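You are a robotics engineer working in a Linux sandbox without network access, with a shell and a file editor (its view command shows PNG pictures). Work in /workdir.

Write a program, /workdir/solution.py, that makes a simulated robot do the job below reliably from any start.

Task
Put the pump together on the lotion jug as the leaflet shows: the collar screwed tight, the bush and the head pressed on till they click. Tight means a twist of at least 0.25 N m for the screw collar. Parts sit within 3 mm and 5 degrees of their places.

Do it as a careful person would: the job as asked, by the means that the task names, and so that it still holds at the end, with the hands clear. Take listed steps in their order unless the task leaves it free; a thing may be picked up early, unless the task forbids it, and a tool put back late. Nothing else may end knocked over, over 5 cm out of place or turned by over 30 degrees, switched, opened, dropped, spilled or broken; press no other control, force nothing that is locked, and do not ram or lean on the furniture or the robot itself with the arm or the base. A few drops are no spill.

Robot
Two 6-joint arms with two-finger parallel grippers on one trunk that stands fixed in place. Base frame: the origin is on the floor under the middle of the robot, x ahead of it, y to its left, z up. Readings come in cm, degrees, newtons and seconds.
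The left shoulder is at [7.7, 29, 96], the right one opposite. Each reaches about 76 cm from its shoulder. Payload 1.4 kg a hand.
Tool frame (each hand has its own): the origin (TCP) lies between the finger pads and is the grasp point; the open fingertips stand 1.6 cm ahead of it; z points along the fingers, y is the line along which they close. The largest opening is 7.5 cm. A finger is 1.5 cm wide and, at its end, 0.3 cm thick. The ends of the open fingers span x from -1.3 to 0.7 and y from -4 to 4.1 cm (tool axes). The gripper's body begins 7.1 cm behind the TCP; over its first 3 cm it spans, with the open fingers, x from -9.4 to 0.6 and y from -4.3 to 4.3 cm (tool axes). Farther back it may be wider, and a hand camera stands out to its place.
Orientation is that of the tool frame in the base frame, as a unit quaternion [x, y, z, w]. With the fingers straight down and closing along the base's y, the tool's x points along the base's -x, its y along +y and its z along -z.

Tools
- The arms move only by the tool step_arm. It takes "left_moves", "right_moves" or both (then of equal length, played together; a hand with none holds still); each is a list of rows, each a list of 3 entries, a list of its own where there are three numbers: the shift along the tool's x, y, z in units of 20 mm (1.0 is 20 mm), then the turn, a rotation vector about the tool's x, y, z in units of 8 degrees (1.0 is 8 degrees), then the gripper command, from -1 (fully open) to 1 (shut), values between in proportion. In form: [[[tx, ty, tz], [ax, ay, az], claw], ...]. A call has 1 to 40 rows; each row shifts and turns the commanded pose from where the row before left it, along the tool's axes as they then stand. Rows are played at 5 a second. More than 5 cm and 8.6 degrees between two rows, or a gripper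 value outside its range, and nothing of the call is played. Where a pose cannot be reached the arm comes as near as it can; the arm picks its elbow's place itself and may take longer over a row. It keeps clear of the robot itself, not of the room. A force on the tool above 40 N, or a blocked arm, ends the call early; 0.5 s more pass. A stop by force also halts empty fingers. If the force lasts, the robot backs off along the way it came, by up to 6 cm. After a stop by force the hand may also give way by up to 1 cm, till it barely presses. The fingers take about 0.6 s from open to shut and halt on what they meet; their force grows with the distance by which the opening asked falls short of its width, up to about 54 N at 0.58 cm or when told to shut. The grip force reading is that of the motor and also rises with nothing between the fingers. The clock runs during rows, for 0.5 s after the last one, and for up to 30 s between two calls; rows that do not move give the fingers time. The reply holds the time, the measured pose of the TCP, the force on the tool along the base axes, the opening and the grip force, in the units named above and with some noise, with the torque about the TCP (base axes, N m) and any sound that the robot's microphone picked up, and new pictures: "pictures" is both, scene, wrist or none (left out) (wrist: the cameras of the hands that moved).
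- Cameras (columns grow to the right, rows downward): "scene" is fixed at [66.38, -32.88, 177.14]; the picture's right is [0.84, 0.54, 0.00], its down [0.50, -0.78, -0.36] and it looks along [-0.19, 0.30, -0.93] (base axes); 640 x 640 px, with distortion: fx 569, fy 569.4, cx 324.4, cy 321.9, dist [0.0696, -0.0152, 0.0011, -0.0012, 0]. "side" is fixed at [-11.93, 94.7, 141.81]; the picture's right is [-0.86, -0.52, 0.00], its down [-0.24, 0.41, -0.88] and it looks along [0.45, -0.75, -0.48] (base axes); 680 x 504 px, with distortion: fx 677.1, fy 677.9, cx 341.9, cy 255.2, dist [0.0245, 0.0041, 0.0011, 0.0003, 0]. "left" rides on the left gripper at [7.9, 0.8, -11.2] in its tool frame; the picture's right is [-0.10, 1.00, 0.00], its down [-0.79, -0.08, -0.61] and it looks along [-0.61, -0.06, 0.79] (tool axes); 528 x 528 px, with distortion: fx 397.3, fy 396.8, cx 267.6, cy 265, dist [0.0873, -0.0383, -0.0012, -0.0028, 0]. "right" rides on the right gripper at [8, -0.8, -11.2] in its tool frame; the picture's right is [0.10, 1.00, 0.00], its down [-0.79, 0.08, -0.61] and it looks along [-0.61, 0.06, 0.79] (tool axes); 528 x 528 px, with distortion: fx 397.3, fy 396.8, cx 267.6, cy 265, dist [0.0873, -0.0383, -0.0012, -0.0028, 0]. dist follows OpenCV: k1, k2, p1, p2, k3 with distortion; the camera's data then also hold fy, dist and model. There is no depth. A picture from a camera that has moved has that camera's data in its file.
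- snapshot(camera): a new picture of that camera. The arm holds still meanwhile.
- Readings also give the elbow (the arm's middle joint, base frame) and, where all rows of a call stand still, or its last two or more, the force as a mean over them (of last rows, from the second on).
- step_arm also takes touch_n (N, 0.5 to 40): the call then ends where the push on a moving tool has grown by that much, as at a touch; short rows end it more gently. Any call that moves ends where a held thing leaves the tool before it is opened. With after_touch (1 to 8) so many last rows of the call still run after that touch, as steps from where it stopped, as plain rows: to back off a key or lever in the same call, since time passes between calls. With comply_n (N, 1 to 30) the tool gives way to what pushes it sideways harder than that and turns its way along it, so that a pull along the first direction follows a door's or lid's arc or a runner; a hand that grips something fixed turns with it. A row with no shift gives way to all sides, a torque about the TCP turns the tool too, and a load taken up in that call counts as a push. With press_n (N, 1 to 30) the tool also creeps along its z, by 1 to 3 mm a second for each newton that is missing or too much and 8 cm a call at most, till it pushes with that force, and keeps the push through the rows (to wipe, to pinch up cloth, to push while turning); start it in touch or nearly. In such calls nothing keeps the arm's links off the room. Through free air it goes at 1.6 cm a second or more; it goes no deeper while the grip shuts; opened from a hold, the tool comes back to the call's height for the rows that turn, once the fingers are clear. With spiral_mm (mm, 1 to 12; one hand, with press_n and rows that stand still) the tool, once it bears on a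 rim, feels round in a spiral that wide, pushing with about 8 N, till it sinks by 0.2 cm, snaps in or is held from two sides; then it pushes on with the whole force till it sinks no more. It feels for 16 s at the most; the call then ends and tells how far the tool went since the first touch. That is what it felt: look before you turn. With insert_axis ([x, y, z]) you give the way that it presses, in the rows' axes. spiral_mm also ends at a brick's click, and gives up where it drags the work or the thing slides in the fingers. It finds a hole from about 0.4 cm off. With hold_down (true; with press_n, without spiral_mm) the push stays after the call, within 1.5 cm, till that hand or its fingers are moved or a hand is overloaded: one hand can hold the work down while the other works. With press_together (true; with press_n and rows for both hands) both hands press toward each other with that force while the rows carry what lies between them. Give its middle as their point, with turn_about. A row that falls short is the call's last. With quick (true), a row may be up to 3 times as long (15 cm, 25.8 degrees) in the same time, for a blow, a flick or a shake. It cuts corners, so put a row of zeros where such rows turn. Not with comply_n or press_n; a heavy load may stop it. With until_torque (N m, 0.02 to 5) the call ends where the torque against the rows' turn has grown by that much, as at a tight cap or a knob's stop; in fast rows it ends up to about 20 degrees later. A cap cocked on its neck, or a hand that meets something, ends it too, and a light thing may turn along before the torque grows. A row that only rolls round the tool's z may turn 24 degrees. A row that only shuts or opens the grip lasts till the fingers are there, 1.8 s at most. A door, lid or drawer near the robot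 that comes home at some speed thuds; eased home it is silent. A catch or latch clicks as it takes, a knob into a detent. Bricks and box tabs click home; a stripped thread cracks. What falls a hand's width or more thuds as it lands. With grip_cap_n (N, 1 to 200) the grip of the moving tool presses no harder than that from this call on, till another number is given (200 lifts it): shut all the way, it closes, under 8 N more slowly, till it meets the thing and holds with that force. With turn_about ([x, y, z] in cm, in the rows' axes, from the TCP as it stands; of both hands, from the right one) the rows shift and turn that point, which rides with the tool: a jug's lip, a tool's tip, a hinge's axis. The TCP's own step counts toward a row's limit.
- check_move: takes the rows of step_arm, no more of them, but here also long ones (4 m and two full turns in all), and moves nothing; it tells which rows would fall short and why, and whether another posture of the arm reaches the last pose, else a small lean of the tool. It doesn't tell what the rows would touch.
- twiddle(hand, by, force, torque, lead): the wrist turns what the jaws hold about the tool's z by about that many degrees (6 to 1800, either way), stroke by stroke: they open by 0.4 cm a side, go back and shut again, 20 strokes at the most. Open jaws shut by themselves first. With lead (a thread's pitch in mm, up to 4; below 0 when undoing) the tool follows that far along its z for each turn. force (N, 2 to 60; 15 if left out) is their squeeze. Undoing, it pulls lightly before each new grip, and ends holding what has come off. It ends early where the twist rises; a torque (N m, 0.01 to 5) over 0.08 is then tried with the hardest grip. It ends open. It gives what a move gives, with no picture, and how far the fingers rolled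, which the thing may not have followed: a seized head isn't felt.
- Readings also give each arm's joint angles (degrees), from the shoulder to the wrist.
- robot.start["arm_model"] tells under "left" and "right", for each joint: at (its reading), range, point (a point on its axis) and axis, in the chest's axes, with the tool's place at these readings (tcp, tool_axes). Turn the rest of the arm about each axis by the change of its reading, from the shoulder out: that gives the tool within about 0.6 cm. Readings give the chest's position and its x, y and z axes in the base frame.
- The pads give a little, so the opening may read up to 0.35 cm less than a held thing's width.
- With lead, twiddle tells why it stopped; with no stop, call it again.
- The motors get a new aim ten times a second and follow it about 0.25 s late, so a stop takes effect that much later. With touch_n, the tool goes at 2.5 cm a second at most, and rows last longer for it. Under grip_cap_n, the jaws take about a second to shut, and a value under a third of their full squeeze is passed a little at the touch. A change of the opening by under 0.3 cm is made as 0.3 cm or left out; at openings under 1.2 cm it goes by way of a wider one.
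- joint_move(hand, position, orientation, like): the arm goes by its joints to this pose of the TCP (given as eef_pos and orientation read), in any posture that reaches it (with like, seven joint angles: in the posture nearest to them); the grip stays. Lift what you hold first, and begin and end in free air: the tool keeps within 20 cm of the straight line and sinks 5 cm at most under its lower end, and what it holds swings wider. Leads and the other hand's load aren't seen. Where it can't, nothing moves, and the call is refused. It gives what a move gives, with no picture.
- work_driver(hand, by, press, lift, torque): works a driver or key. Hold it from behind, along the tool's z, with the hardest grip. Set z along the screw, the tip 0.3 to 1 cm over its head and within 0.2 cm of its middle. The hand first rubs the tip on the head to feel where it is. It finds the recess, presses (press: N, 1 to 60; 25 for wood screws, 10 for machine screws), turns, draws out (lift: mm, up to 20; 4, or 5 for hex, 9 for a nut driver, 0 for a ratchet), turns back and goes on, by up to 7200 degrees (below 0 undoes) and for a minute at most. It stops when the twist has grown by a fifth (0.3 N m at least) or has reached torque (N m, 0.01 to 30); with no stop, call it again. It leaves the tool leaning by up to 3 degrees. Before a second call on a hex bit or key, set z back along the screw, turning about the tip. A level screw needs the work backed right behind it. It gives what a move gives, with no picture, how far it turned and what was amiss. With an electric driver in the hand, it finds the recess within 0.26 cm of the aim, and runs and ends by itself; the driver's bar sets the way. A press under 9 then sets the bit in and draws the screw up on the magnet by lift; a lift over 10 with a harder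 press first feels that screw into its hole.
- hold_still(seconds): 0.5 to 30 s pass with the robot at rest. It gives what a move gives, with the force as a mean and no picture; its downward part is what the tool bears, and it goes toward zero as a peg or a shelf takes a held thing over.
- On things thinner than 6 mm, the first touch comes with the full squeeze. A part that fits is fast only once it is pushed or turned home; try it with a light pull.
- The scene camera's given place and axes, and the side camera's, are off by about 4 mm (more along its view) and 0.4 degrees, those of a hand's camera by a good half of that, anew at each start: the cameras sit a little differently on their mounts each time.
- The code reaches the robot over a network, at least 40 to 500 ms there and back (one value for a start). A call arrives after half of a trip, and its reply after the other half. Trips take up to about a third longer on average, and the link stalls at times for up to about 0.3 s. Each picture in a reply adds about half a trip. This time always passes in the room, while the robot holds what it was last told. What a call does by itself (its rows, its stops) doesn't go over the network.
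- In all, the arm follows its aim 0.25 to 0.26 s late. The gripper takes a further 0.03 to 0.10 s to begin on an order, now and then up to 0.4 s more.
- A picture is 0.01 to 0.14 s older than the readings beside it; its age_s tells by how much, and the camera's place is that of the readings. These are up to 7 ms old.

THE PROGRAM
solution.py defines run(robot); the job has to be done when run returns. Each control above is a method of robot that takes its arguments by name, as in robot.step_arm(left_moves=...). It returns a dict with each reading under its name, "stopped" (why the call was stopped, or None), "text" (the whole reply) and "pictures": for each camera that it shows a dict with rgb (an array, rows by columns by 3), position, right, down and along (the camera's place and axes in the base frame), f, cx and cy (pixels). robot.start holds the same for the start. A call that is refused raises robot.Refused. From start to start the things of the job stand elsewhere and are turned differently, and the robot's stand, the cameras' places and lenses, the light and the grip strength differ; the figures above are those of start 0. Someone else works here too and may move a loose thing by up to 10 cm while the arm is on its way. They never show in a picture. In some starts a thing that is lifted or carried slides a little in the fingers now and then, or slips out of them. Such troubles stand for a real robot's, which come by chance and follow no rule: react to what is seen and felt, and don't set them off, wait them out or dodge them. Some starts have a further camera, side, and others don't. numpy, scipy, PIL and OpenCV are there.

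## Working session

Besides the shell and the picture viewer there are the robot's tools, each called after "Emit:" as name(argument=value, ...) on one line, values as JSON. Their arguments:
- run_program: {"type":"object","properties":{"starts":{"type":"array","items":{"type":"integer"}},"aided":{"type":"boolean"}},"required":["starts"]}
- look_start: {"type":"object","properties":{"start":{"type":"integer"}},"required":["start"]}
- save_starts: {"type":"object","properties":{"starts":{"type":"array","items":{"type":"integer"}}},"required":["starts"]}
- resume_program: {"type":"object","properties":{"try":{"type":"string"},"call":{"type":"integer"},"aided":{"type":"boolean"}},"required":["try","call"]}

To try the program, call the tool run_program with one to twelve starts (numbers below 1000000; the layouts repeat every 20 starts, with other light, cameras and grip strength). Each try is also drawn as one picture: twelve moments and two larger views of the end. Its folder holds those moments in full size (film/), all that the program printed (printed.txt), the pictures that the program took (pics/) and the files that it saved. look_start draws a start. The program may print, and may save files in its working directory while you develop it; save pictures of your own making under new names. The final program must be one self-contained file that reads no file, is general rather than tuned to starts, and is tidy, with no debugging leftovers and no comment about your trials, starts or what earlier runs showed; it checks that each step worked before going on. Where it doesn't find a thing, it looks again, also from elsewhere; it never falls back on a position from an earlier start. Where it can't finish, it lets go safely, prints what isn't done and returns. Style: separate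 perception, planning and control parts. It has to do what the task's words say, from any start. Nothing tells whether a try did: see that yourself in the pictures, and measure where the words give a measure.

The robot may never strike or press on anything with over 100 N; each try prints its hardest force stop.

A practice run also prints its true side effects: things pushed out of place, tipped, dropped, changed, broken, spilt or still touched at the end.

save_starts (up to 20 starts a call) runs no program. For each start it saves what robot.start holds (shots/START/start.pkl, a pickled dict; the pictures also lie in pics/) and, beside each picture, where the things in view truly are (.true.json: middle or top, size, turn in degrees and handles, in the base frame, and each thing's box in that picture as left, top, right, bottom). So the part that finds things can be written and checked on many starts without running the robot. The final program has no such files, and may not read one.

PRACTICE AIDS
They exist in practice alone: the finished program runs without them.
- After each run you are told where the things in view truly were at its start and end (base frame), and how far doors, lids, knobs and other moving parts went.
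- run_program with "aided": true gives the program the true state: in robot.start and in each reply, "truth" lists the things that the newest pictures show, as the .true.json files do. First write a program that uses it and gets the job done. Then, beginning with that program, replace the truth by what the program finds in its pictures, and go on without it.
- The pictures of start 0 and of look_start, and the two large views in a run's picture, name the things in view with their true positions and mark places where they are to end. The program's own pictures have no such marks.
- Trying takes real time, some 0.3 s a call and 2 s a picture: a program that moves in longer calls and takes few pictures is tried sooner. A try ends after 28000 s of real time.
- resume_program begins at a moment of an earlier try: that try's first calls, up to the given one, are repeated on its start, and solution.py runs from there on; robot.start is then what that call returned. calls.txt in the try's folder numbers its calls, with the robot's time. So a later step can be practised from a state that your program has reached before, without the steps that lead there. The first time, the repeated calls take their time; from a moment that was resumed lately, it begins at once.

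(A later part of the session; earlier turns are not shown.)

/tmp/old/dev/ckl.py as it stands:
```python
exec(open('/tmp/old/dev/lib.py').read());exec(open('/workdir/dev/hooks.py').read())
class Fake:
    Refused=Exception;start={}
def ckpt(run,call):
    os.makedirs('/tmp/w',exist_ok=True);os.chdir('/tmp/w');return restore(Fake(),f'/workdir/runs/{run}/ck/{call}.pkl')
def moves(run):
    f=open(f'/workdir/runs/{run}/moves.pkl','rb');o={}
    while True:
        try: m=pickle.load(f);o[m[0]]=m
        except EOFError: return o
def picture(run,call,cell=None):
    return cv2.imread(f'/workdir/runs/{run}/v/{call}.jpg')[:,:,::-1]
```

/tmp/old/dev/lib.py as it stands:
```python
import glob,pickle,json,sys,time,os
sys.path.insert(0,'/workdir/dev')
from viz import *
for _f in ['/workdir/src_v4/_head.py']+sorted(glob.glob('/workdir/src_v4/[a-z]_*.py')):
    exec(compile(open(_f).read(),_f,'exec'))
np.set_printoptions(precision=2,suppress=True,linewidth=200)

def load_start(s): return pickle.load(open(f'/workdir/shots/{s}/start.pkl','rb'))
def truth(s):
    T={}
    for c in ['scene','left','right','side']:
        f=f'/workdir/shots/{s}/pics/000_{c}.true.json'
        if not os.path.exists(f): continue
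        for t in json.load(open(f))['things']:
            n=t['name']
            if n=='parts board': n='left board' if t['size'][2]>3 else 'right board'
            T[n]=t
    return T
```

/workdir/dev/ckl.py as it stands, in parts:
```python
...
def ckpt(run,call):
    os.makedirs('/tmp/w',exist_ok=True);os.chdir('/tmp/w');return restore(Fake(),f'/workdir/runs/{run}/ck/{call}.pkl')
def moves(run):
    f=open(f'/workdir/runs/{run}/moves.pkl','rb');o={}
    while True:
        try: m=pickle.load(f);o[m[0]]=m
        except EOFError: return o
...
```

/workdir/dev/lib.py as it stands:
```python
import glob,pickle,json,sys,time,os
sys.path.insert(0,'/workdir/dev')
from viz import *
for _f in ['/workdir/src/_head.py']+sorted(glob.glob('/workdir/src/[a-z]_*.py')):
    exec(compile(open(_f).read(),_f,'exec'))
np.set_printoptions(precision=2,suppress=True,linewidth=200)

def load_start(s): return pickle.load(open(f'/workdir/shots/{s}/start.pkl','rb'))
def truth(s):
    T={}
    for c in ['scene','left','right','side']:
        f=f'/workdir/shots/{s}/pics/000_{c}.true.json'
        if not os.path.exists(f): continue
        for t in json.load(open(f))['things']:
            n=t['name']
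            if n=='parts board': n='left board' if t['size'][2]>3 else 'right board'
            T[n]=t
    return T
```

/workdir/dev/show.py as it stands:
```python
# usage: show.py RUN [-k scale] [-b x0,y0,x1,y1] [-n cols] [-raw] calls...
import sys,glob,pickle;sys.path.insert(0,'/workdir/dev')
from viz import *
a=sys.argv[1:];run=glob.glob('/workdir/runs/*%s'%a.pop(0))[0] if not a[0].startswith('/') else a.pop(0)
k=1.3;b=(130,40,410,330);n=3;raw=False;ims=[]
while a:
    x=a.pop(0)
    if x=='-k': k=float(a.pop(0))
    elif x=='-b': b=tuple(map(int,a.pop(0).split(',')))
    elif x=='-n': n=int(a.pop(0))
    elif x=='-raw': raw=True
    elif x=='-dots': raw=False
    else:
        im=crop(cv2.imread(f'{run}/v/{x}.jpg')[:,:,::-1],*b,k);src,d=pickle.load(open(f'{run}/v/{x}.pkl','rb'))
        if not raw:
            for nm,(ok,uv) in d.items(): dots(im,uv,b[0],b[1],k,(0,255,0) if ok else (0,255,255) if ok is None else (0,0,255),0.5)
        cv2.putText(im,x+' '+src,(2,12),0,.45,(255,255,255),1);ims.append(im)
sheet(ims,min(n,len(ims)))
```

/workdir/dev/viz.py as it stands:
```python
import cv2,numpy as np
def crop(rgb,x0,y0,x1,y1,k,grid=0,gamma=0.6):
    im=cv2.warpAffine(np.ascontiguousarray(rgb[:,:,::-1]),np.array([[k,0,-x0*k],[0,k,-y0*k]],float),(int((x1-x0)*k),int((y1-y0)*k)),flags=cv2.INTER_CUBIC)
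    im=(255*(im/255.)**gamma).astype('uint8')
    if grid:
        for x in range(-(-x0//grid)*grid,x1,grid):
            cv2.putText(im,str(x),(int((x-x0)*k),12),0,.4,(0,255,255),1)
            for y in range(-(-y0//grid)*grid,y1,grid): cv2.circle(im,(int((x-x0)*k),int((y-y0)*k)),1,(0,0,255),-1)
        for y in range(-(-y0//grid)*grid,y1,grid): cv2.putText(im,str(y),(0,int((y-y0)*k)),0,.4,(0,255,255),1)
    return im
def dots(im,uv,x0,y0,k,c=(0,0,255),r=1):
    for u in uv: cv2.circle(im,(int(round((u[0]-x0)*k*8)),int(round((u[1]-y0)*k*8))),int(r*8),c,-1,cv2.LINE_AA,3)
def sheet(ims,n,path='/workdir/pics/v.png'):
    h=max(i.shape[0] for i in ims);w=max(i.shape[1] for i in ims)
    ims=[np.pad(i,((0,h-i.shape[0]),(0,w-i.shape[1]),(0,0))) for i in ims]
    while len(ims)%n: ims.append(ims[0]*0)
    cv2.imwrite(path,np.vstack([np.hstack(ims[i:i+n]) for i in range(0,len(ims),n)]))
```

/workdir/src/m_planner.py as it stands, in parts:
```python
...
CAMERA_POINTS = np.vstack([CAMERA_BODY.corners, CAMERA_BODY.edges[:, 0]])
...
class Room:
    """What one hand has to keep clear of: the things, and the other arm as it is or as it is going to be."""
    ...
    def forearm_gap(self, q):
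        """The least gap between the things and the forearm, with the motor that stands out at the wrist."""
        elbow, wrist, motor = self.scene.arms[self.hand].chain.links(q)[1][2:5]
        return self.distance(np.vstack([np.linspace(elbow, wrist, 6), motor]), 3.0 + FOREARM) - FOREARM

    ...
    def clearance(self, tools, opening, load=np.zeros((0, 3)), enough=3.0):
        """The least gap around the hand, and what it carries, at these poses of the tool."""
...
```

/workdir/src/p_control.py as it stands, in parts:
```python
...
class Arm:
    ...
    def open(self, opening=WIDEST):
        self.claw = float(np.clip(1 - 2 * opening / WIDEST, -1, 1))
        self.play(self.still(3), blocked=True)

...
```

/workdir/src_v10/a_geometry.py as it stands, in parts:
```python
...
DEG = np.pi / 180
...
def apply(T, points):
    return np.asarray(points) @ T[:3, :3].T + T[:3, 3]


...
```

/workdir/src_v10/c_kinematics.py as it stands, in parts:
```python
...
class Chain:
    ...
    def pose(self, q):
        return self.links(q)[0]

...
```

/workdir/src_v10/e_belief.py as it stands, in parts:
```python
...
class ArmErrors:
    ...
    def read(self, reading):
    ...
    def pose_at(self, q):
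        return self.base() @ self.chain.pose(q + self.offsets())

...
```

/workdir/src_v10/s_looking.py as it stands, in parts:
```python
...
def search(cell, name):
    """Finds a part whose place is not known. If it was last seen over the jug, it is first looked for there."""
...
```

```bash
cd /workdir && ls runs/053_start530/pics | head -70 | tr '\n' ' '; grep -n "forearm_gap" -r src; grep -n "def forearm_gap" -A32 src/m_planner.py; grep -n "FOREARM" -r src
```

```text
000_left.json 000_left.png 000_right.json 000_right.png 000_scene.json 000_scene.png 000_side.json 000_side.png 002_left.json 002_left.png 005_right.json 005_right.png 006_scene.json 006_scene.png 007_side.json 007_side.png 010_left.json 010_left.png 013_left.json 013_left.png 016_left.json 016_left.png 020_right.json 020_right.png 022_right.json 022_right.png 025_right.json 025_right.png 031_left.json 031_left.png 033_left.json 033_left.png 036_left.json 036_left.png 040_left.json 040_left.png 045_left.json 045_left.png 046_right.json 046_right.png 049_left.json 049_left.png 050_right.json 050_right.png 054_left.json 054_left.png 055_right.json 055_right.png 061_left.json 061_left.png 064_left.json 064_left.png 066_left.json 066_left.png 073_left.json 073_left.png 077_left.json 077_left.png 078_right.json 078_right.png 082_left.json 082_left.png 083_scene.json 083_scene.png 084_right.json 084_right.png 087_left.json 087_left.png 088_scene.json 088_scene.png src/m_planner.py:61:    def forearm_gap(self, q):
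src/m_planner.py:70:        return min(float(gaps.min()), self.forearm_gap(q))
src/m_planner.py:296:        cramped = tightness_cost(min(map(self.room.forearm_gap, postures)), 1.0)
61:    def forearm_gap(self, q):
62-        """The least gap between the things and the forearm, with the motor that stands out at the wrist."""
63-        elbow, wrist, motor = self.scene.arms[self.hand].chain.links(q)[1][2:5]
64-        return self.distance(np.vstack([np.linspace(elbow, wrist, 6), motor]), 3.0 + FOREARM) - FOREARM
65-
66-    def arm_gap(self, q):
67-        """The least gap between the arm and the other arm or the things."""
68-        mine, others = bulk(self.scene, self.hand, q, self.scene.openings[self.hand]), self.other_bulk
69-        gaps = np.linalg.norm(mine[:, None, :3] - others[:, :3], axis=2) - mine[:, 3:] - others[:, 3]
70-        return min(float(gaps.min()), self.forearm_gap(q))
71-
72-    def distance(self, points, enough=3.0):
73-        nearest = min(enough, points[:, 2].min() - TABLE)
74-        low, high = points.min(0), points.max(0)
75-        for solid, back, centre in self.solids:
76-            if np.linalg.norm(centre - np.clip(centre, low, high)) < solid.radius + nearest:
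77-                near = points[np.sum((points - centre) ** 2, 1) < (solid.radius + max(nearest, 0)) ** 2]
78-                if len(near):
79-                    nearest = min(nearest, solid.distance(apply(back, near)).min())
80-        return float(nearest)
81-
82-    def clearance(self, tools, opening, load=np.zeros((0, 3)), enough=3.0):
83-        """The least gap around the hand, and what it carries, at these poses of the tool."""
84-        front = np.vstack([pad_points(opening), load])
85-        for tool in np.reshape(tools, (-1, 4, 4)):
86-            enough = self.distance(apply(tool, front), enough)
87-            enough = self.distance(apply(tool, self.body), enough + 0.3) - 0.3
88-        return enough
89-
90-
91-def plan_route(scene, hand, goal):
92-    """Joint waypoints to the goal: straight if that is free, else with the arm lifted between."""
93-    arm, room, held = scene.arms[hand], Room(scene, hand), scene.held_by(hand)
src/m_planner.py:12:FOREARM = 5.6                   # radius round the forearm's axis and the wrist's joints
src/m_planner.py:64:        return self.distance(np.vstack([np.linspace(elbow, wrist, 6), motor]), 3.0 + FOREARM) - FOREARM
```

```bash
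cd /workdir && python dev/show.py 053_start530 -k 0.8 -b 0,0,528,528 -n 3 60 70 77 87 90 96
```

```text
(no output)
```

View /workdir/pics/v.png

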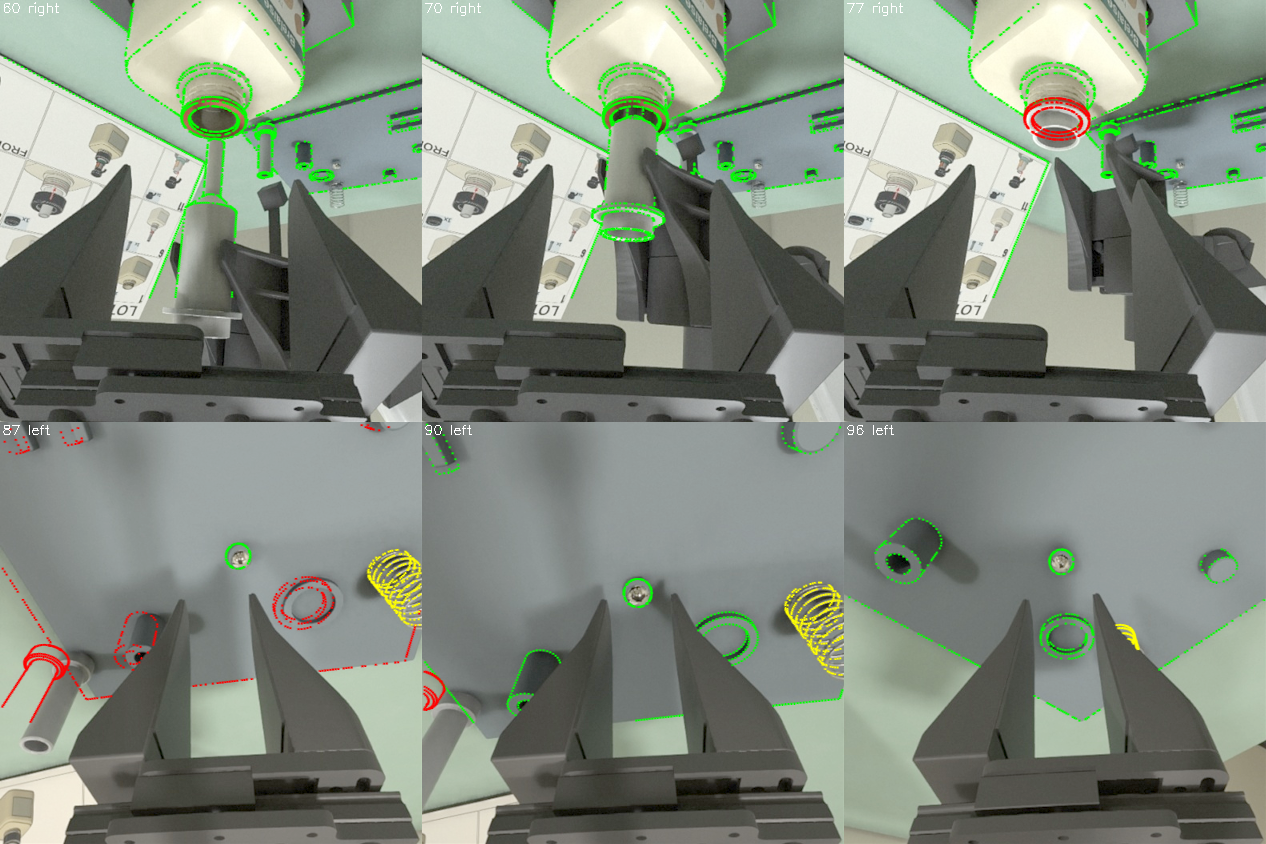

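```bash
cd /workdir && cat dev/ckl.py; sed -n 1,60p src/m_planner.py; sed -n 91,135p src/m_planner.py; ls runs/053_start530/ck
```

```text
exec(open('/workdir/dev/lib.py').read());exec(open('/workdir/dev/hooks.py').read())
class Fake:
    Refused=Exception;start={}
def ckpt(run,call):
    os.makedirs('/tmp/w',exist_ok=True);os.chdir('/tmp/w');return restore(Fake(),f'/workdir/runs/{run}/ck/{call}.pkl')
def moves(run):
    f=open(f'/workdir/runs/{run}/moves.pkl','rb');o={}
    while True:
        try: m=pickle.load(f);o[m[0]]=m
        except EOFError: return o
def picture(run,call,cell=None):
    return cv2.imread(f'/workdir/runs/{run}/v/{call}.jpg')[:,:,::-1]
# ======================================================================================
# Planning: clearance, routes, grasps and viewpoints
# ======================================================================================

BITES = ((-0.2, 0.0), (-0.1, 0.45), (0.0, 0.85), (0.15, 1.15))       # x and z of the spot on the pads
BALL_BITES, WALL_BITES = BITES + ((0.35, 1.3),), BITES + ((0.27, 1.28), (0.4, 1.35))
STEEPEST_CANT = 0.85            # sine of the angle by which one finger may be above the other
APPROACH = 5.0                  # how far back along the fingers a reach begins
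CRUISE = 9.5                    # height over the table at which the hands travel, above any loose part
DEAREST, DETOUR = 9.0, 1.5      # the highest cost of a transfer, and the cost of laying a part down between two
DROPS = (0.0, 0.3, 0.6, 1.0)    # heights from which a part may be let go where the fingers stand out under it
FOREARM = 5.6                   # radius round the forearm's axis and the wrist's joints
LEVERS = np.array([55, 55, 45, 25, 20, 12])     # how far the hand may be from each joint


def thinned(points, spacing):
    return points[np.unique(np.round(points / spacing), axis=0, return_index=True)[1]]


def finger_points(shape):
    points = np.vstack([shape.corners, shape.edges[shape.creased, 0], shape.skin[:, 0]])
    near_tip = points[:, 2] > -1.5
    inner_face = shape.skin[(np.abs(shape.skin[:, 0, 1]) < 0.25) & (shape.skin[:, 0, 2] <= -1.5), 0]
    return np.vstack([shape.corners, thinned(points[near_tip], 0.45), thinned(points[~near_tip], 1.2),
                      thinned(inner_face, 0.7)])


FINGER_POINTS = [finger_points(finger(side, FINGERTIP)) for side in SIDES]
PALM_POINTS = thinned(np.vstack([PALM.edges[:, 0], PALM.skin[:, 0]]), 2.0)
CAMERA_POINTS = np.vstack([CAMERA_BODY.corners, CAMERA_BODY.edges[:, 0]])
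PAD_CORNERS = np.array([(0.67, 0, FINGERTIP), (-0.41, 0, FINGERTIP), (-1.55, 0, 0.3), (-6.8, 0, -6.1)])
BODY_CORNERS = np.array([(x, y * side, z) for x, y, z in ((9.6, 0.8, -11.2), (-9.5, 5.6, -4.8)) for side in SIDES])


def pad_points(opening):
    return np.vstack([points + [0, side * opening / 2, 0] for points, side in zip(FINGER_POINTS, SIDES)])


def bulk(scene, hand, q, opening):
    """Balls, as rows of x, y, z and radius, that cover an arm as the robot does in keeping its arms apart."""
    tool, joints, _ = scene.arms[hand].chain.links(q)
    limbs = [(*point, 6.0) for a, b in zip(joints[1:3], joints[2:4]) for point in np.linspace(a, b, 5)[1:]]
    half = opening / 2
    balls = np.array([(-0.3, half, 0, 1.6), (-2, half + 0.5, -3.2, 2.8), (-4.4, 2, -8, 5.8)])
    balls = np.vstack([balls, balls * [1, -1, 1, 1], (-4.4, 0, -14, 5), (*scene.mounts[hand][:3, 3], 3.5)])
    balls[:, :3] = apply(tool, balls[:, :3])
    return np.vstack([limbs, (*joints[4], 6.5), balls])


class Room:
    """What one hand has to keep clear of: the things, and the other arm as it is or as it is going to be."""

    def __init__(self, scene, hand, without=(), other_bulk=None):
        self.scene, self.hand, self.other_bulk = scene, hand, other_bulk
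        if other_bulk is None:
            self.other_bulk = bulk(scene, other(hand), scene.arms[other(hand)].q, scene.openings[other(hand)])
        self.solids = [(solid, inv(pose), apply(pose, solid.centre))
                       for shape, pose in scene.solids([*without, scene.held_by(hand)]) for solid in shape.solids]
        self.body = np.vstack([PALM_POINTS, apply(scene.mounts[hand], CAMERA_POINTS)])

def plan_route(scene, hand, goal):
    """Joint waypoints to the goal: straight if that is free, else with the arm lifted between."""
    arm, room, held = scene.arms[hand], Room(scene, hand), scene.held_by(hand)
    load = apply(scene.belief.poses[held], thinned(SHAPES[held].skin[:, 0], 0.9)) if held else np.zeros((0, 3))

    @cache
    def waypoint(end, lift):
        q = (arm.q, goal)[end] + np.array([0, -1, 0, 0.7, 0, 0]) * lift * DEG
        return np.clip(q, arm.chain.limits[0] + 2 * DEG, arm.chain.limits[1] - 2 * DEG) if lift else q

    @cache
    def free(a, b):
        """The least gap on a straight way, which is looked at the more closely the tighter it gets."""
        start, end, share, least = waypoint(*a), waypoint(*b), 0.0, np.inf
        length = np.abs(end - start) @ LEVERS + 1e-6
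        while True:
            q = start + min(share, 1) * (end - start)
            tool = arm.pose_at(q)
            height = apply(tool, np.vstack([load, FINGERTIP * UP]))[:, 2].min() - TABLE
            clearance = min(room.clearance(tool, scene.openings[hand], load), room.arm_gap(q))
            least = min(least, clearance, 2.0 + 0.25 * (height - CRUISE) if a[0] != b[0] else np.inf)
            if share >= 1:
                return least
            share += 1.5 * max(clearance, 0.8) / length

    ends = [free((end, 0), (end, 0)) for end in (0, 1)]
    best = (-np.inf, None)
    for first, last in sorted(product((0, 5, 11, 19, 30), repeat=2), key=lambda lifts: sum(lifts) + max(lifts)):
        stops = [(0, 0), (0, first), (1, last), (1, 0)]
        wanted = [0.7 * ends[0], min(2.0, 0.7 * ends[0] + first, 0.7 * ends[1] + last), 0.7 * ends[1]]
        spare = min(free(a, b) - min(want, want / 0.7) for a, b, want in zip(stops, stops[1:], wanted))
        if spare > best[0]:
            best = (spare, [waypoint(*stop) for stop in dict.fromkeys(stops)][1:])
        if spare > -0.02:
            break
    return best[1]


@dataclass
class Hold:
    """A way to hold a part: the tool in the part's frame, short of the part's own symmetry."""
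    tool: np.ndarray
    width: float
    cost: float
    makeshift: bool = False
104.pkl
116.pkl
122.pkl
134.pkl
161.pkl
167.pkl
179.pkl
19.pkl
198.pkl
209.pkl
229.pkl
251.pkl
263.pkl
277.pkl
30.pkl
380.pkl
394.pkl
406.pkl
419.pkl
42.pkl
442.pkl
453.pkl
473.pkl
56.pkl
77.pkl
93.pkl
```

```bash
cd /workdir && cat src/p_control.py
```

```text
# ======================================================================================
# Control: moving an arm and working its gripper
# ======================================================================================

PARKS = ((28, 45, 100), (12, 58, 104))      # places for the left hand; the right hand's are opposite
GENTLE, FIRMEST = 9.0, 54.0                 # N of grip. A hard grip can shoot out a part that it has caught askew.
NEAR_MISS = 1.1                             # how far from its goal a move may end and still be put right on the spot


class Setback(Exception):
    """A move or a check has failed, and the step has to be taken up afresh."""


class Impasse(Exception):
    """The job cannot go on."""


class Arm:
    """One arm. Its rows lead each joint by as much as friction holds that joint back."""

    DEAD_BAND = np.array([0.16, 0.25, 0.22, 0.45, 0.42, 0.56]) * DEG
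    STIFFNESS = np.array([270, 270, 310, 12.7, 12.7, 9.0])      # N m per radian

    def __init__(self, robot, scene, hand):
        self.robot, self.scene, self.hand, self.model = robot, scene, hand, scene.arms[hand]
        self.aim, self.claw, self.gripped = self.model.q, -1.0, 0.0

    @property
    def tool(self):
        return self.scene.pose(self.hand)

    @property
    def opening(self):
        return self.scene.openings[self.hand]

    def still(self, count):
        return [[[0.0] * 3, [0.0] * 3, self.claw]] * count

    def play(self, rows, blocked=False, **options):
        for first in range(0, len(rows), 40):
            moves = {self.hand + "_moves": rows[first:first + 40]}
            try:
                reply = self.robot.step_arm(**moves, pictures="none", **options)
            except self.robot.Refused as refusal:
                raise Setback(f"a move was refused: {refusal}") from refusal
            self.scene.note(reply)
            if "hand out of reach" in reply["text"] and not blocked:
                self.aim = self.model.q
                raise Setback("the arm has fallen short of a pose")
            if reply["stopped"]:
                break
        if reply["stopped"]:
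            self.aim = self.model.q
        return reply

    def rows_to(self, aim):
        """Rows that take the aim of the joints straight to a new one."""
        chain, rows = self.model.chain, []
        whole = gap(chain.pose(self.aim), chain.pose(aim))
        count = max(size(whole[:3]) / 3.5, size(whole[3:]) / (7 * DEG))
        for following in np.linspace(self.aim, aim, int(count) + 2)[1:]:
            change, self.aim = inv(chain.pose(self.aim)) @ chain.pose(following), following
            rows.append([(change[:3, 3] / 2).tolist(), (rot_vector(change) / (8 * DEG)).tolist(), self.claw])
        return rows

    def rows(self, waypoints):
        """Rows that take the joints through the waypoints."""
        chain, q, rows = self.model.chain, self.model.q, []
        lead = self.aim - q
        for waypoint in waypoints:
            step = np.abs(chain.jacobian(q) * (waypoint - q))
            whole = gap(chain.pose(q), chain.pose(waypoint))
            count = max(size(whole[:3]) / 2.5, size(whole[3:]) / (5 * DEG), step[3:].max() / (4 * DEG))
            for following in np.linspace(q, waypoint, int(count) + 2)[1:]:
                pull = np.minimum(1, np.abs(following - q) / (0.25 * self.DEAD_BAND))
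                lead = lead + pull * (np.sign(following - q) * self.DEAD_BAND - lead)
                rows += self.rows_to(following + lead)
                q = following
        return rows

    def waypoints(self, poses):
        q, room = self.model.solve(np.array([self.tool, *poses]))
        if room[1:].min() < min(room[0], 0) - 2 * DEG:
            raise Setback("a pose is out of reach")
        return q[1:] - q[0] + self.model.q

    def line(self, goal, pace):
        """Poses along a straight line to the goal, a pace apart."""
        step = gap(self.tool, goal)
        count = int(max(size(step[:3]), 15 * size(step[3:])) / pace) + 1
        return [nudge(self.tool, step * (k + 1) / count) for k in range(count)]

    def trace(self, poses, **options):
        """Moves through the poses, where meeting something is to be expected."""
        return self.play(self.rows(self.waypoints(poses)) + self.still(2), **options)

    def follow(self, waypoints):
        reply = self.play(self.rows(waypoints) + self.still(2))
        if reply["stopped"]:
            raise Setback(reply["stopped"])
        lead = self.aim - self.model.q - 0.3 * (waypoints[-1] - self.model.q)
        self.aim = self.model.q + np.clip(lead, -1.4 * self.DEAD_BAND, 1.4 * self.DEAD_BAND)

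    def glide(self, goal, pace=0.5):
        self.follow(self.waypoints(self.line(goal, pace)))

    def settle(self, goal):
        """Makes up for the little by which a move has missed its goal. Short moves miss too, so it may take a few."""
        for tolerance in (0.15, 0.22, 0.3):
            before = self.tool
            if tolerance < size(gap(before, goal)[:3]) < NEAR_MISS:
                self.glide(goal, 0.2)
            if size(gap(before, self.tool)[:3]) < 0.12:     # it is there, or something is in the way
                break

    def back_off(self, distance=APPROACH):
        """Draws the hand back along its fingers, as far as the arm can."""
        poses = np.array([self.tool, *self.line(backed(self.tool, distance), 0.5)])
        room = self.model.solve(poses)[1]
        poses = poses[np.cumsum(room < min(room[0], 0) - DEG) == 0]
        self.follow(self.waypoints(poses))

    def lower(self, goal):
        """Goes slowly down toward the goal. Tells whether a touch has stopped it."""
        return bool(self.trace(self.line(goal, 0.2), touch_n=10)["stopped"])

    def withdraw(self):
        """Backs off until the empty fingers, open or shut, are clear of everything."""
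        room = Room(self.scene, self.hand)
        for _ in range(0 if self.scene.held_by(self.hand) else 3):
            if min(room.clearance(self.tool, width) for width in (0, self.opening)) < 1.5:
                self.back_off(3.0)

    def press_till_click(self, name, point, travel, most):
        """Goes down by the travel and presses on a point, harder each time up to a force, and then takes the push off.

        Each joint is aimed as far past its place as the push bends it, so that the push is straight down.
        """
        reply = self.trace(self.line(lifted(self.tool, -travel), 0.2))
        home, (_, points, axes) = self.aim, self.model.chain.links(self.model.q)
        give = np.sum(np.cross(point - points, -UP) * axes, 1) / 100 / self.STIFFNESS
        for force in range(6, most, 4):
            seated = name in self.scene.latched and force > 14      # a catch may take before the part is right down
            if seated or reply["stopped"] or reply[self.hand + "_force"][2] > most:
                break
            reply = self.play(self.rows_to(home + force * give) + self.still(2))
        self.play(self.rows_to(home) + self.still(2))

    def twist(self, poses):
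        """Strives for the poses from where the tool is. Gives the torque about the upright that resists."""
        torque = self.trace(poses, blocked=True)[self.hand + "_ft_torque"][2]
        log("twist", torque)  #dev
        return torque

    def relax(self):
        """Stops striving for a pose that the arm is kept from."""
        self.play(self.rows_to(self.model.q) + self.still(2), blocked=True)

    def travel(self, goal):
        """Goes to these joint angles by a free route."""
        if np.abs(goal - self.model.q).max() > 1.5 * DEG:
            self.withdraw()
            self.follow(plan_route(self.scene, self.hand, goal))

    def go_to(self, tool, opening=None):
        q, room = self.model.solve(tool)
        if room < -2 * DEG:
            raise Setback("a pose is out of reach")
        if opening is not None:
            self.withdraw()
            self.open(opening)
        self.travel(q)

    def open(self, opening=WIDEST):
        self.claw = float(np.clip(1 - 2 * opening / WIDEST, -1, 1))
        self.play(self.still(3), blocked=True)

    def shut(self, squeeze):
        self.claw = 1.0
        self.play(self.still(6), blocked=True, grip_cap_n=squeeze)
        self.gripped = self.opening

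    def grips(self, width):
        return max(width - 0.5, 0.4 * width) < self.opening < width + 0.3

    def holding(self):
        return self.claw == 1.0 and self.opening > max(self.gripped - 0.6, 0.45 * self.gripped)


class Cell:
    """The robot with its arms and cameras, and the scene as it knows it."""

    def __init__(self, robot):
        self.robot, self.scene = robot, Scene(robot.start)
        self.arms = {hand: Arm(robot, self.scene, hand) for hand in HANDS}

    def look(self, source):
        return View(self.scene, source, self.robot.snapshot(camera=source)["pictures"][source])

    def park(self, hand, spot=PARKS[0]):
        arm = self.arms[hand]
        spot = np.multiply(spot, [1, SIDES[HANDS.index(hand)], 1])
        if size(arm.tool[:3, 3] - spot) > 3:
            arm.go_to(frame(spot) @ pointing(0.45 * heading(spot - arm.model.chain.base), 10 * DEG))
```

```bash
cd /workdir && grep -n "CAMERA_BODY" -r src | head; cat > /tmp/c530.py <<'E'
exec(open('/workdir/dev/ckl.py').read())
import re
job=ckpt('053_start530',77)
print(type(job))
cell=job if hasattr(job,'scene') else job[0]
sc=cell.scene
M=moves('053_start530')
print(M[86][:1],type(M[86]),len(M[86]))
Q={}
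for l in open('/workdir/runs/053_start530/replies.txt',errors='ignore'):
    m=re.match(r'\[(\d+)\]',l)
    if m:
        a=re.search(r'left_joint angles: (\[[^\]]*\])',l)
        if a: Q[int(m.group(1))]=np.delete(np.array(eval(a.group(1))),2)*DEG
room=Room(sc,'left');arm=sc.arms['left']
print(np.degrees(arm.q),np.degrees(Q[75]))
for a,b in ((78,79),(79,80),(80,81),(82,83),(85,86)):
    for s in np.linspace(0,1,9):
        q=Q[a]+(Q[b]-Q[a])*s;t=arm.pose_at(q)
        cam=apply(t@sc.mounts['left'],CAMERA_POINTS)
        print(a,b,'%.2f'%s,t[:3,3].round(1),'clear %.2f'%room.clearance(t,3.0),'fore %.2f'%room.forearm_gap(q),'cam',cam.mean(0).round(1),'low %.1f'%cam[:,2].min())
for n in ('piston','spring','left board'): print(n,sc.pose(n)[:3,3].round(1))
E
OMP_NUM_THREADS=1 python /tmp/c530.py 2>&1 | tail -60
```

```text
src/b_parts.py:160:CAMERA_BODY = Shape([box((-1.6, 1.6), (-1.6, 1.6), (-3.4, -0.1))], 1.0, 1.0)
src/f_scene.py:133:        return fingers + [(PALM, tool), (CAMERA_BODY, tool @ self.mounts[hand])]
src/m_planner.py:30:CAMERA_POINTS = np.vstack([CAMERA_BODY.corners, CAMERA_BODY.edges[:, 0]])
<class '__main__.Cell'>
(86,) <class 'tuple'> 8
[ 25.42  43.96 123.51 -76.86  17.29   1.07] [ 25.3  44.5 123.1 -77.1  17.2   1.8]
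78 79 0.00 [38.  -2.8 87.7] clear -0.05 fore 3.00 cam [41.2  9.6 78.8] low 76.3
78 79 0.12 [38.1 -2.5 87.8] clear -0.13 fore 3.00 cam [41.2  9.9 78.8] low 76.4
78 79 0.25 [38.2 -2.1 87.8] clear -0.23 fore 3.00 cam [41.3 10.3 78.9] low 76.4
78 79 0.38 [38.2 -1.7 87.8] clear -0.27 fore 3.00 cam [41.4 10.6 78.9] low 76.4
78 79 0.50 [38.3 -1.4 87.9] clear -0.25 fore 3.00 cam [41.5 11.  78.9] low 76.5
78 79 0.62 [38.3 -1.  87.9] clear -0.19 fore 3.00 cam [41.6 11.4 79. ] low 76.5
78 79 0.75 [38.4 -0.6 87.9] clear -0.21 fore 3.00 cam [41.6 11.7 79. ] low 76.5
78 79 0.88 [38.4 -0.3 88. ] clear -0.17 fore 3.00 cam [41.7 12.1 79. ] low 76.6
78 79 1.00 [38.5  0.1 88. ] clear -0.11 fore 3.00 cam [41.8 12.4 79.1] low 76.6
79 80 0.00 [38.5  0.1 88. ] clear -0.11 fore 3.00 cam [41.8 12.4 79.1] low 76.6
79 80 0.12 [38.6  0.4 88. ] clear -0.13 fore 3.00 cam [41.8 12.8 79.1] low 76.6
79 80 0.25 [38.6  0.8 88. ] clear -0.11 fore 3.00 cam [41.9 13.2 79. ] low 76.6
79 80 0.38 [38.7  1.2 88. ] clear -0.03 fore 3.00 cam [42.  13.6 79. ] low 76.6
79 80 0.50 [38.8  1.6 87.9] clear 0.17 fore 3.00 cam [42.1 13.9 79. ] low 76.6
79 80 0.62 [38.8  1.9 87.9] clear 0.32 fore 3.00 cam [42.1 14.3 79. ] low 76.5
79 80 0.75 [38.9  2.3 87.9] clear 0.17 fore 3.00 cam [42.2 14.7 79. ] low 76.5
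79 80 0.88 [39.   2.7 87.9] clear -0.03 fore 3.00 cam [42.2 15.1 79. ] low 76.5
79 80 1.00 [39.   3.1 87.9] clear -0.27 fore 3.00 cam [42.3 15.4 79. ] low 76.5
80 81 0.00 [39.   3.1 87.9] clear -0.27 fore 3.00 cam [42.3 15.4 79. ] low 76.5
80 81 0.12 [39.1  3.4 87.9] clear -0.47 fore 3.00 cam [42.4 15.8 79. ] low 76.5
80 81 0.25 [39.1  3.8 88. ] clear -0.53 fore 3.00 cam [42.5 16.1 79.1] low 76.6
80 81 0.38 [39.2  4.2 88. ] clear -0.53 fore 3.00 cam [42.6 16.5 79.1] low 76.6
80 81 0.50 [39.3  4.5 88.1] clear -0.55 fore 3.00 cam [42.6 16.9 79.1] low 76.7
80 81 0.62 [39.3  4.9 88.1] clear -0.51 fore 3.00 cam [42.7 17.2 79.2] low 76.7
80 81 0.75 [39.4  5.3 88.1] clear -0.55 fore 3.00 cam [42.8 17.6 79.2] low 76.7
80 81 0.88 [39.4  5.6 88.2] clear -0.53 fore 3.00 cam [42.9 17.9 79.3] low 76.8
80 81 1.00 [39.5  6.  88.2] clear -0.39 fore 3.00 cam [43.  18.3 79.3] low 76.8
82 83 0.00 [39.4  6.1 88.1] clear -0.45 fore 3.00 cam [42.9 18.4 79.2] low 76.7
82 83 0.12 [40.2  6.1 87.6] clear -0.26 fore 3.00 cam [43.7 18.5 78.7] low 76.3
82 83 0.25 [40.7  6.3 87.2] clear -0.53 fore 3.00 cam [44.2 18.7 78.4] low 75.9
82 83 0.38 [41.   6.4 86.9] clear -0.53 fore 3.00 cam [44.5 18.9 78.1] low 75.6
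82 83 0.50 [41.1  6.7 86.8] clear -0.53 fore 3.00 cam [44.6 19.1 78. ] low 75.5
82 83 0.62 [40.9  6.9 86.9] clear -0.49 fore 3.00 cam [44.4 19.3 78.1] low 75.6
82 83 0.75 [40.7  7.1 87.2] clear -0.49 fore 3.00 cam [44.1 19.6 78.4] low 76.0
82 83 0.88 [40.2  7.4 87.8] clear -0.36 fore 3.00 cam [43.7 19.8 79. ] low 76.5
82 83 1.00 [39.7  7.7 88.6] clear 0.45 fore 3.00 cam [43.1 20.1 79.7] low 77.3
85 86 0.00 [39.6  7.7 88.6] clear 0.46 fore 3.00 cam [43.  20.1 79.7] low 77.2
85 86 0.12 [39.8  8.9 86.1] clear 1.30 fore 3.00 cam [41.2 23.  79.8] low 77.5
85 86 0.25 [39.8 10.5 84. ] clear 2.01 fore 3.00 cam [39.3 25.8 80.8] low 78.6
85 86 0.38 [39.8 12.6 82.4] clear 1.86 fore 3.00 cam [37.4 28.  82.8] low 80.7
85 86 0.50 [39.8 14.8 81.4] clear 1.88 fore 3.00 cam [35.6 29.3 85.2] low 82.8
85 86 0.62 [39.8 17.3 80.8] clear 0.52 fore 3.00 cam [34.  29.8 88. ] low 85.3
85 86 0.75 [39.9 19.7 80.7] clear 2.11 fore 3.00 cam [32.8 29.5 90.6] low 87.9
85 86 0.88 [40.  22.3 81. ] clear 3.00 fore 3.00 cam [31.8 28.4 92.8] low 90.3
85 86 1.00 [40.2 24.7 81.7] clear 3.00 fore 3.00 cam [31.3 26.9 94.3] low 92.0
piston [44.2 10.4 78.3]
spring [43.3 33.1 77. ]
left board [37.1 24.3 74.8]
```

```bash
cd /workdir && cat dev/hooks.py | head -90; grep -n "back_off\|withdraw" -r src
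```

```text
# development hooks: logging, overlay pictures, checkpoints, truth
exec(open('/workdir/dev/truthy.py').read())
import traceback
class Dev: calls=0; pics=0; out=None; truth={}; t0=time.time(); last=None; raw=False
def log(*a):
    if Dev.out is None: Dev.out=open('log.txt','w')
    print('[%d]'%Dev.calls,*[('%.2f'%x if isinstance(x,(float,np.floating)) else x) for x in a],file=Dev.out,flush=True)
def describe(t):
    if t.hand is None: return 'NONE'
    f=lambda T:'-' if T is None else '%.0f/%.0f'%(heading(np.cross(T[:3,1],UP))/DEG,np.arccos(-T[2,2])/DEG)
    return '%s %s %.1f %s>%s h%.1f w%.1f'%(type(t.target).__name__,t.hand[0],t.cost,f(t.take.tool),f(t.leave.tool),t.leave.height,t.hold.width)
def note_truth(r):
    t=r.get('truth')
    if t is None: return
    for x in (t['things'] if isinstance(t,dict) else t):
        n=short(x)
        if n: Dev.truth[n]=dict(x,call=Dev.calls)
class Proxy:
    def __init__(s,robot): s.r=robot;s.start=robot.start;s.Refused=robot.Refused;s.f=open('replies.txt','w');note_truth(robot.start)
    def __getattr__(s,k):
        if k.startswith('__'): raise AttributeError(k)
        fn=getattr(s.r,k)
        def call(**kw):
            r=fn(**kw);Dev.calls+=1;note_truth(r)
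            if k!='snapshot':
                Dev.last=r
                print('[%d]'%Dev.calls,k,{a:(len(b) if a.endswith('moves') else b) for a,b in kw.items()},r['text'].replace('\n',' | '),file=s.f,flush=True)
                if r.get('stopped'): log('STOPPED',r['stopped'])
                for key in r:
                    if 'sound' in key or 'hear' in key: log('SOUND',r[key])
            return r
        return call
_fit=View.fit
def _dev_fit(self,name,guess=None,covariance=None):
    f=_fit(self,name,guess,covariance)
    self.fits.append((name,f))
    return f
View.fit=_dev_fit
_init=View.__init__
def _dev_init(self,scene,source,data):
    _init(self,scene,source,data);self.fits=[];self.call=Dev.calls
View.__init__=_dev_init
_study=View.study
def _dev_study(self,names):
    self.fits=[];r=_study(self,names);dots_={};txt=[]
    for n,f in self.fits:
        if f.count<8: continue
        txt.append('%s%s %.2f/%.0f/%d'%(n,'' if r.get(n) else ('?' if r.get(n) is None else '!'),f.support,f.surprise,f.count))
        o=Outline(self.picture,SHAPES[n],f.pose,self.hider([n]));dots_[n]=(r.get(n),o.seen_at(f.pose)[0].astype('f4')) if len(o) else (None,np.zeros((0,2)))
    log('  look',self.source,', '.join(txt))
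    os.makedirs('v',exist_ok=True);pickle.dump((self.source,dots_),open('v/%d.pkl'%self.call,'wb'))
    cv2.imwrite('v/%d.jpg'%self.call,self.picture.rgb[:,:,::-1],[1,95])
    return r
View.study=_dev_study
def truth_report(cell,names):
    for n in names:
        t=Dev.truth.get(n)
        if t and cell.scene.knows(n): log('   TRUTH',n,t['centre'],'tilt',t['tilt'],'yaw',t['yaw'],'@',t['call'],'belief-true',true_point(n,cell.scene.pose(n))-t['centre'])
def checkpoint(cell,tag):
    b=cell.scene.belief
    st=dict(calls=Dev.calls,scene={k:v for k,v in cell.scene.__dict__.items() if k not in('belief','arms')},poses=b.poses,parents=b.parents,slots=b.slots,cov=b.covariance,
            arms={h:(a.values,a.reading) for h,a in b.arms.items()},ctl={h:(a.aim,a.claw,a.gripped) for h,a in cell.arms.items()},truth=Dev.truth,start=Dev.start,tag=tag)
    os.makedirs('ck',exist_ok=True);pickle.dump(st,open('ck/%d.pkl'%Dev.calls,'wb'));log('CHECKPOINT',tag,Dev.calls,'real %.0f cpu %.0f'%(time.time()-Dev.t0,time.process_time()))
def restore(robot,path):
    st=pickle.load(open(path,'rb'));Dev.start=st['start'];px=Proxy(robot);px.start=st['start'];cell=Cell(px);b=cell.scene.belief
    cell.scene.__dict__.update(st['scene']);b.poses,b.parents,b.slots,b.covariance=st['poses'],st['parents'],st['slots'],st['cov']
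    for h in HANDS:
        b.arms[h].values=st['arms'][h][0];b.arms[h].read(st['arms'][h][1]);cell.arms[h].aim,cell.arms[h].claw,cell.arms[h].gripped=st['ctl'][h]
    if 'latched' not in st['scene']: cell.scene.latched={'bush'}&set(cell.scene.assembly()) if 'pop' not in cell.scene.sounds else set()
    Dev.calls=st['calls'];Dev.truth=st['truth'];return cell
def begin(robot):
    Dev.start={k:v for k,v in robot.start.items() if k!='truth'};return Cell(Proxy(robot))
_rows=Arm.rows
def _dev_rows(self,w):
    self.dev_goal=(self.model.q.copy(),np.array(w[-1]),self.aim.copy());return _rows(self,w)
Arm.rows=_dev_rows
_play=Arm.play
def _dev_play(self,rows,**o):
    g=self.__dict__.pop('dev_goal',None);r=_play(self,rows,**o)
    if g is not None:
        c=self.model.chain;e=gap(c.pose(g[1]),c.pose(self.model.q))
        if Dev.raw: log('  move',self.hand[0],len(rows),'dq',(g[1]-g[0])/DEG,'err',(self.model.q-g[1])/DEG,'xyz',e[:3],'F',np.array(r[self.hand+'_force']))
        with open('moves.pkl','ab') as f: pickle.dump((Dev.calls,self.hand,g,self.aim.copy(),self.model.q.copy(),rows,o,r['stopped']),f)
    return r
Arm.play=_dev_play

import builtins
def dev_run(robot,ck=None,first=None,last=None):
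    if ck and robot.start['time']>0:
        def far(c):
src/p_control.py:116:    def back_off(self, distance=APPROACH):
src/p_control.py:127:    def withdraw(self):
src/p_control.py:132:                self.back_off(3.0)
src/p_control.py:162:            self.withdraw()
src/p_control.py:170:            self.withdraw()
src/t_task.py:113:    arm.back_off()
src/t_task.py:202:    arm.back_off()
src/t_task.py:257:    arm.back_off()
src/t_task.py:313:    arm.back_off(APPROACH + 1)
src/t_task.py:337:                arm.back_off()
```

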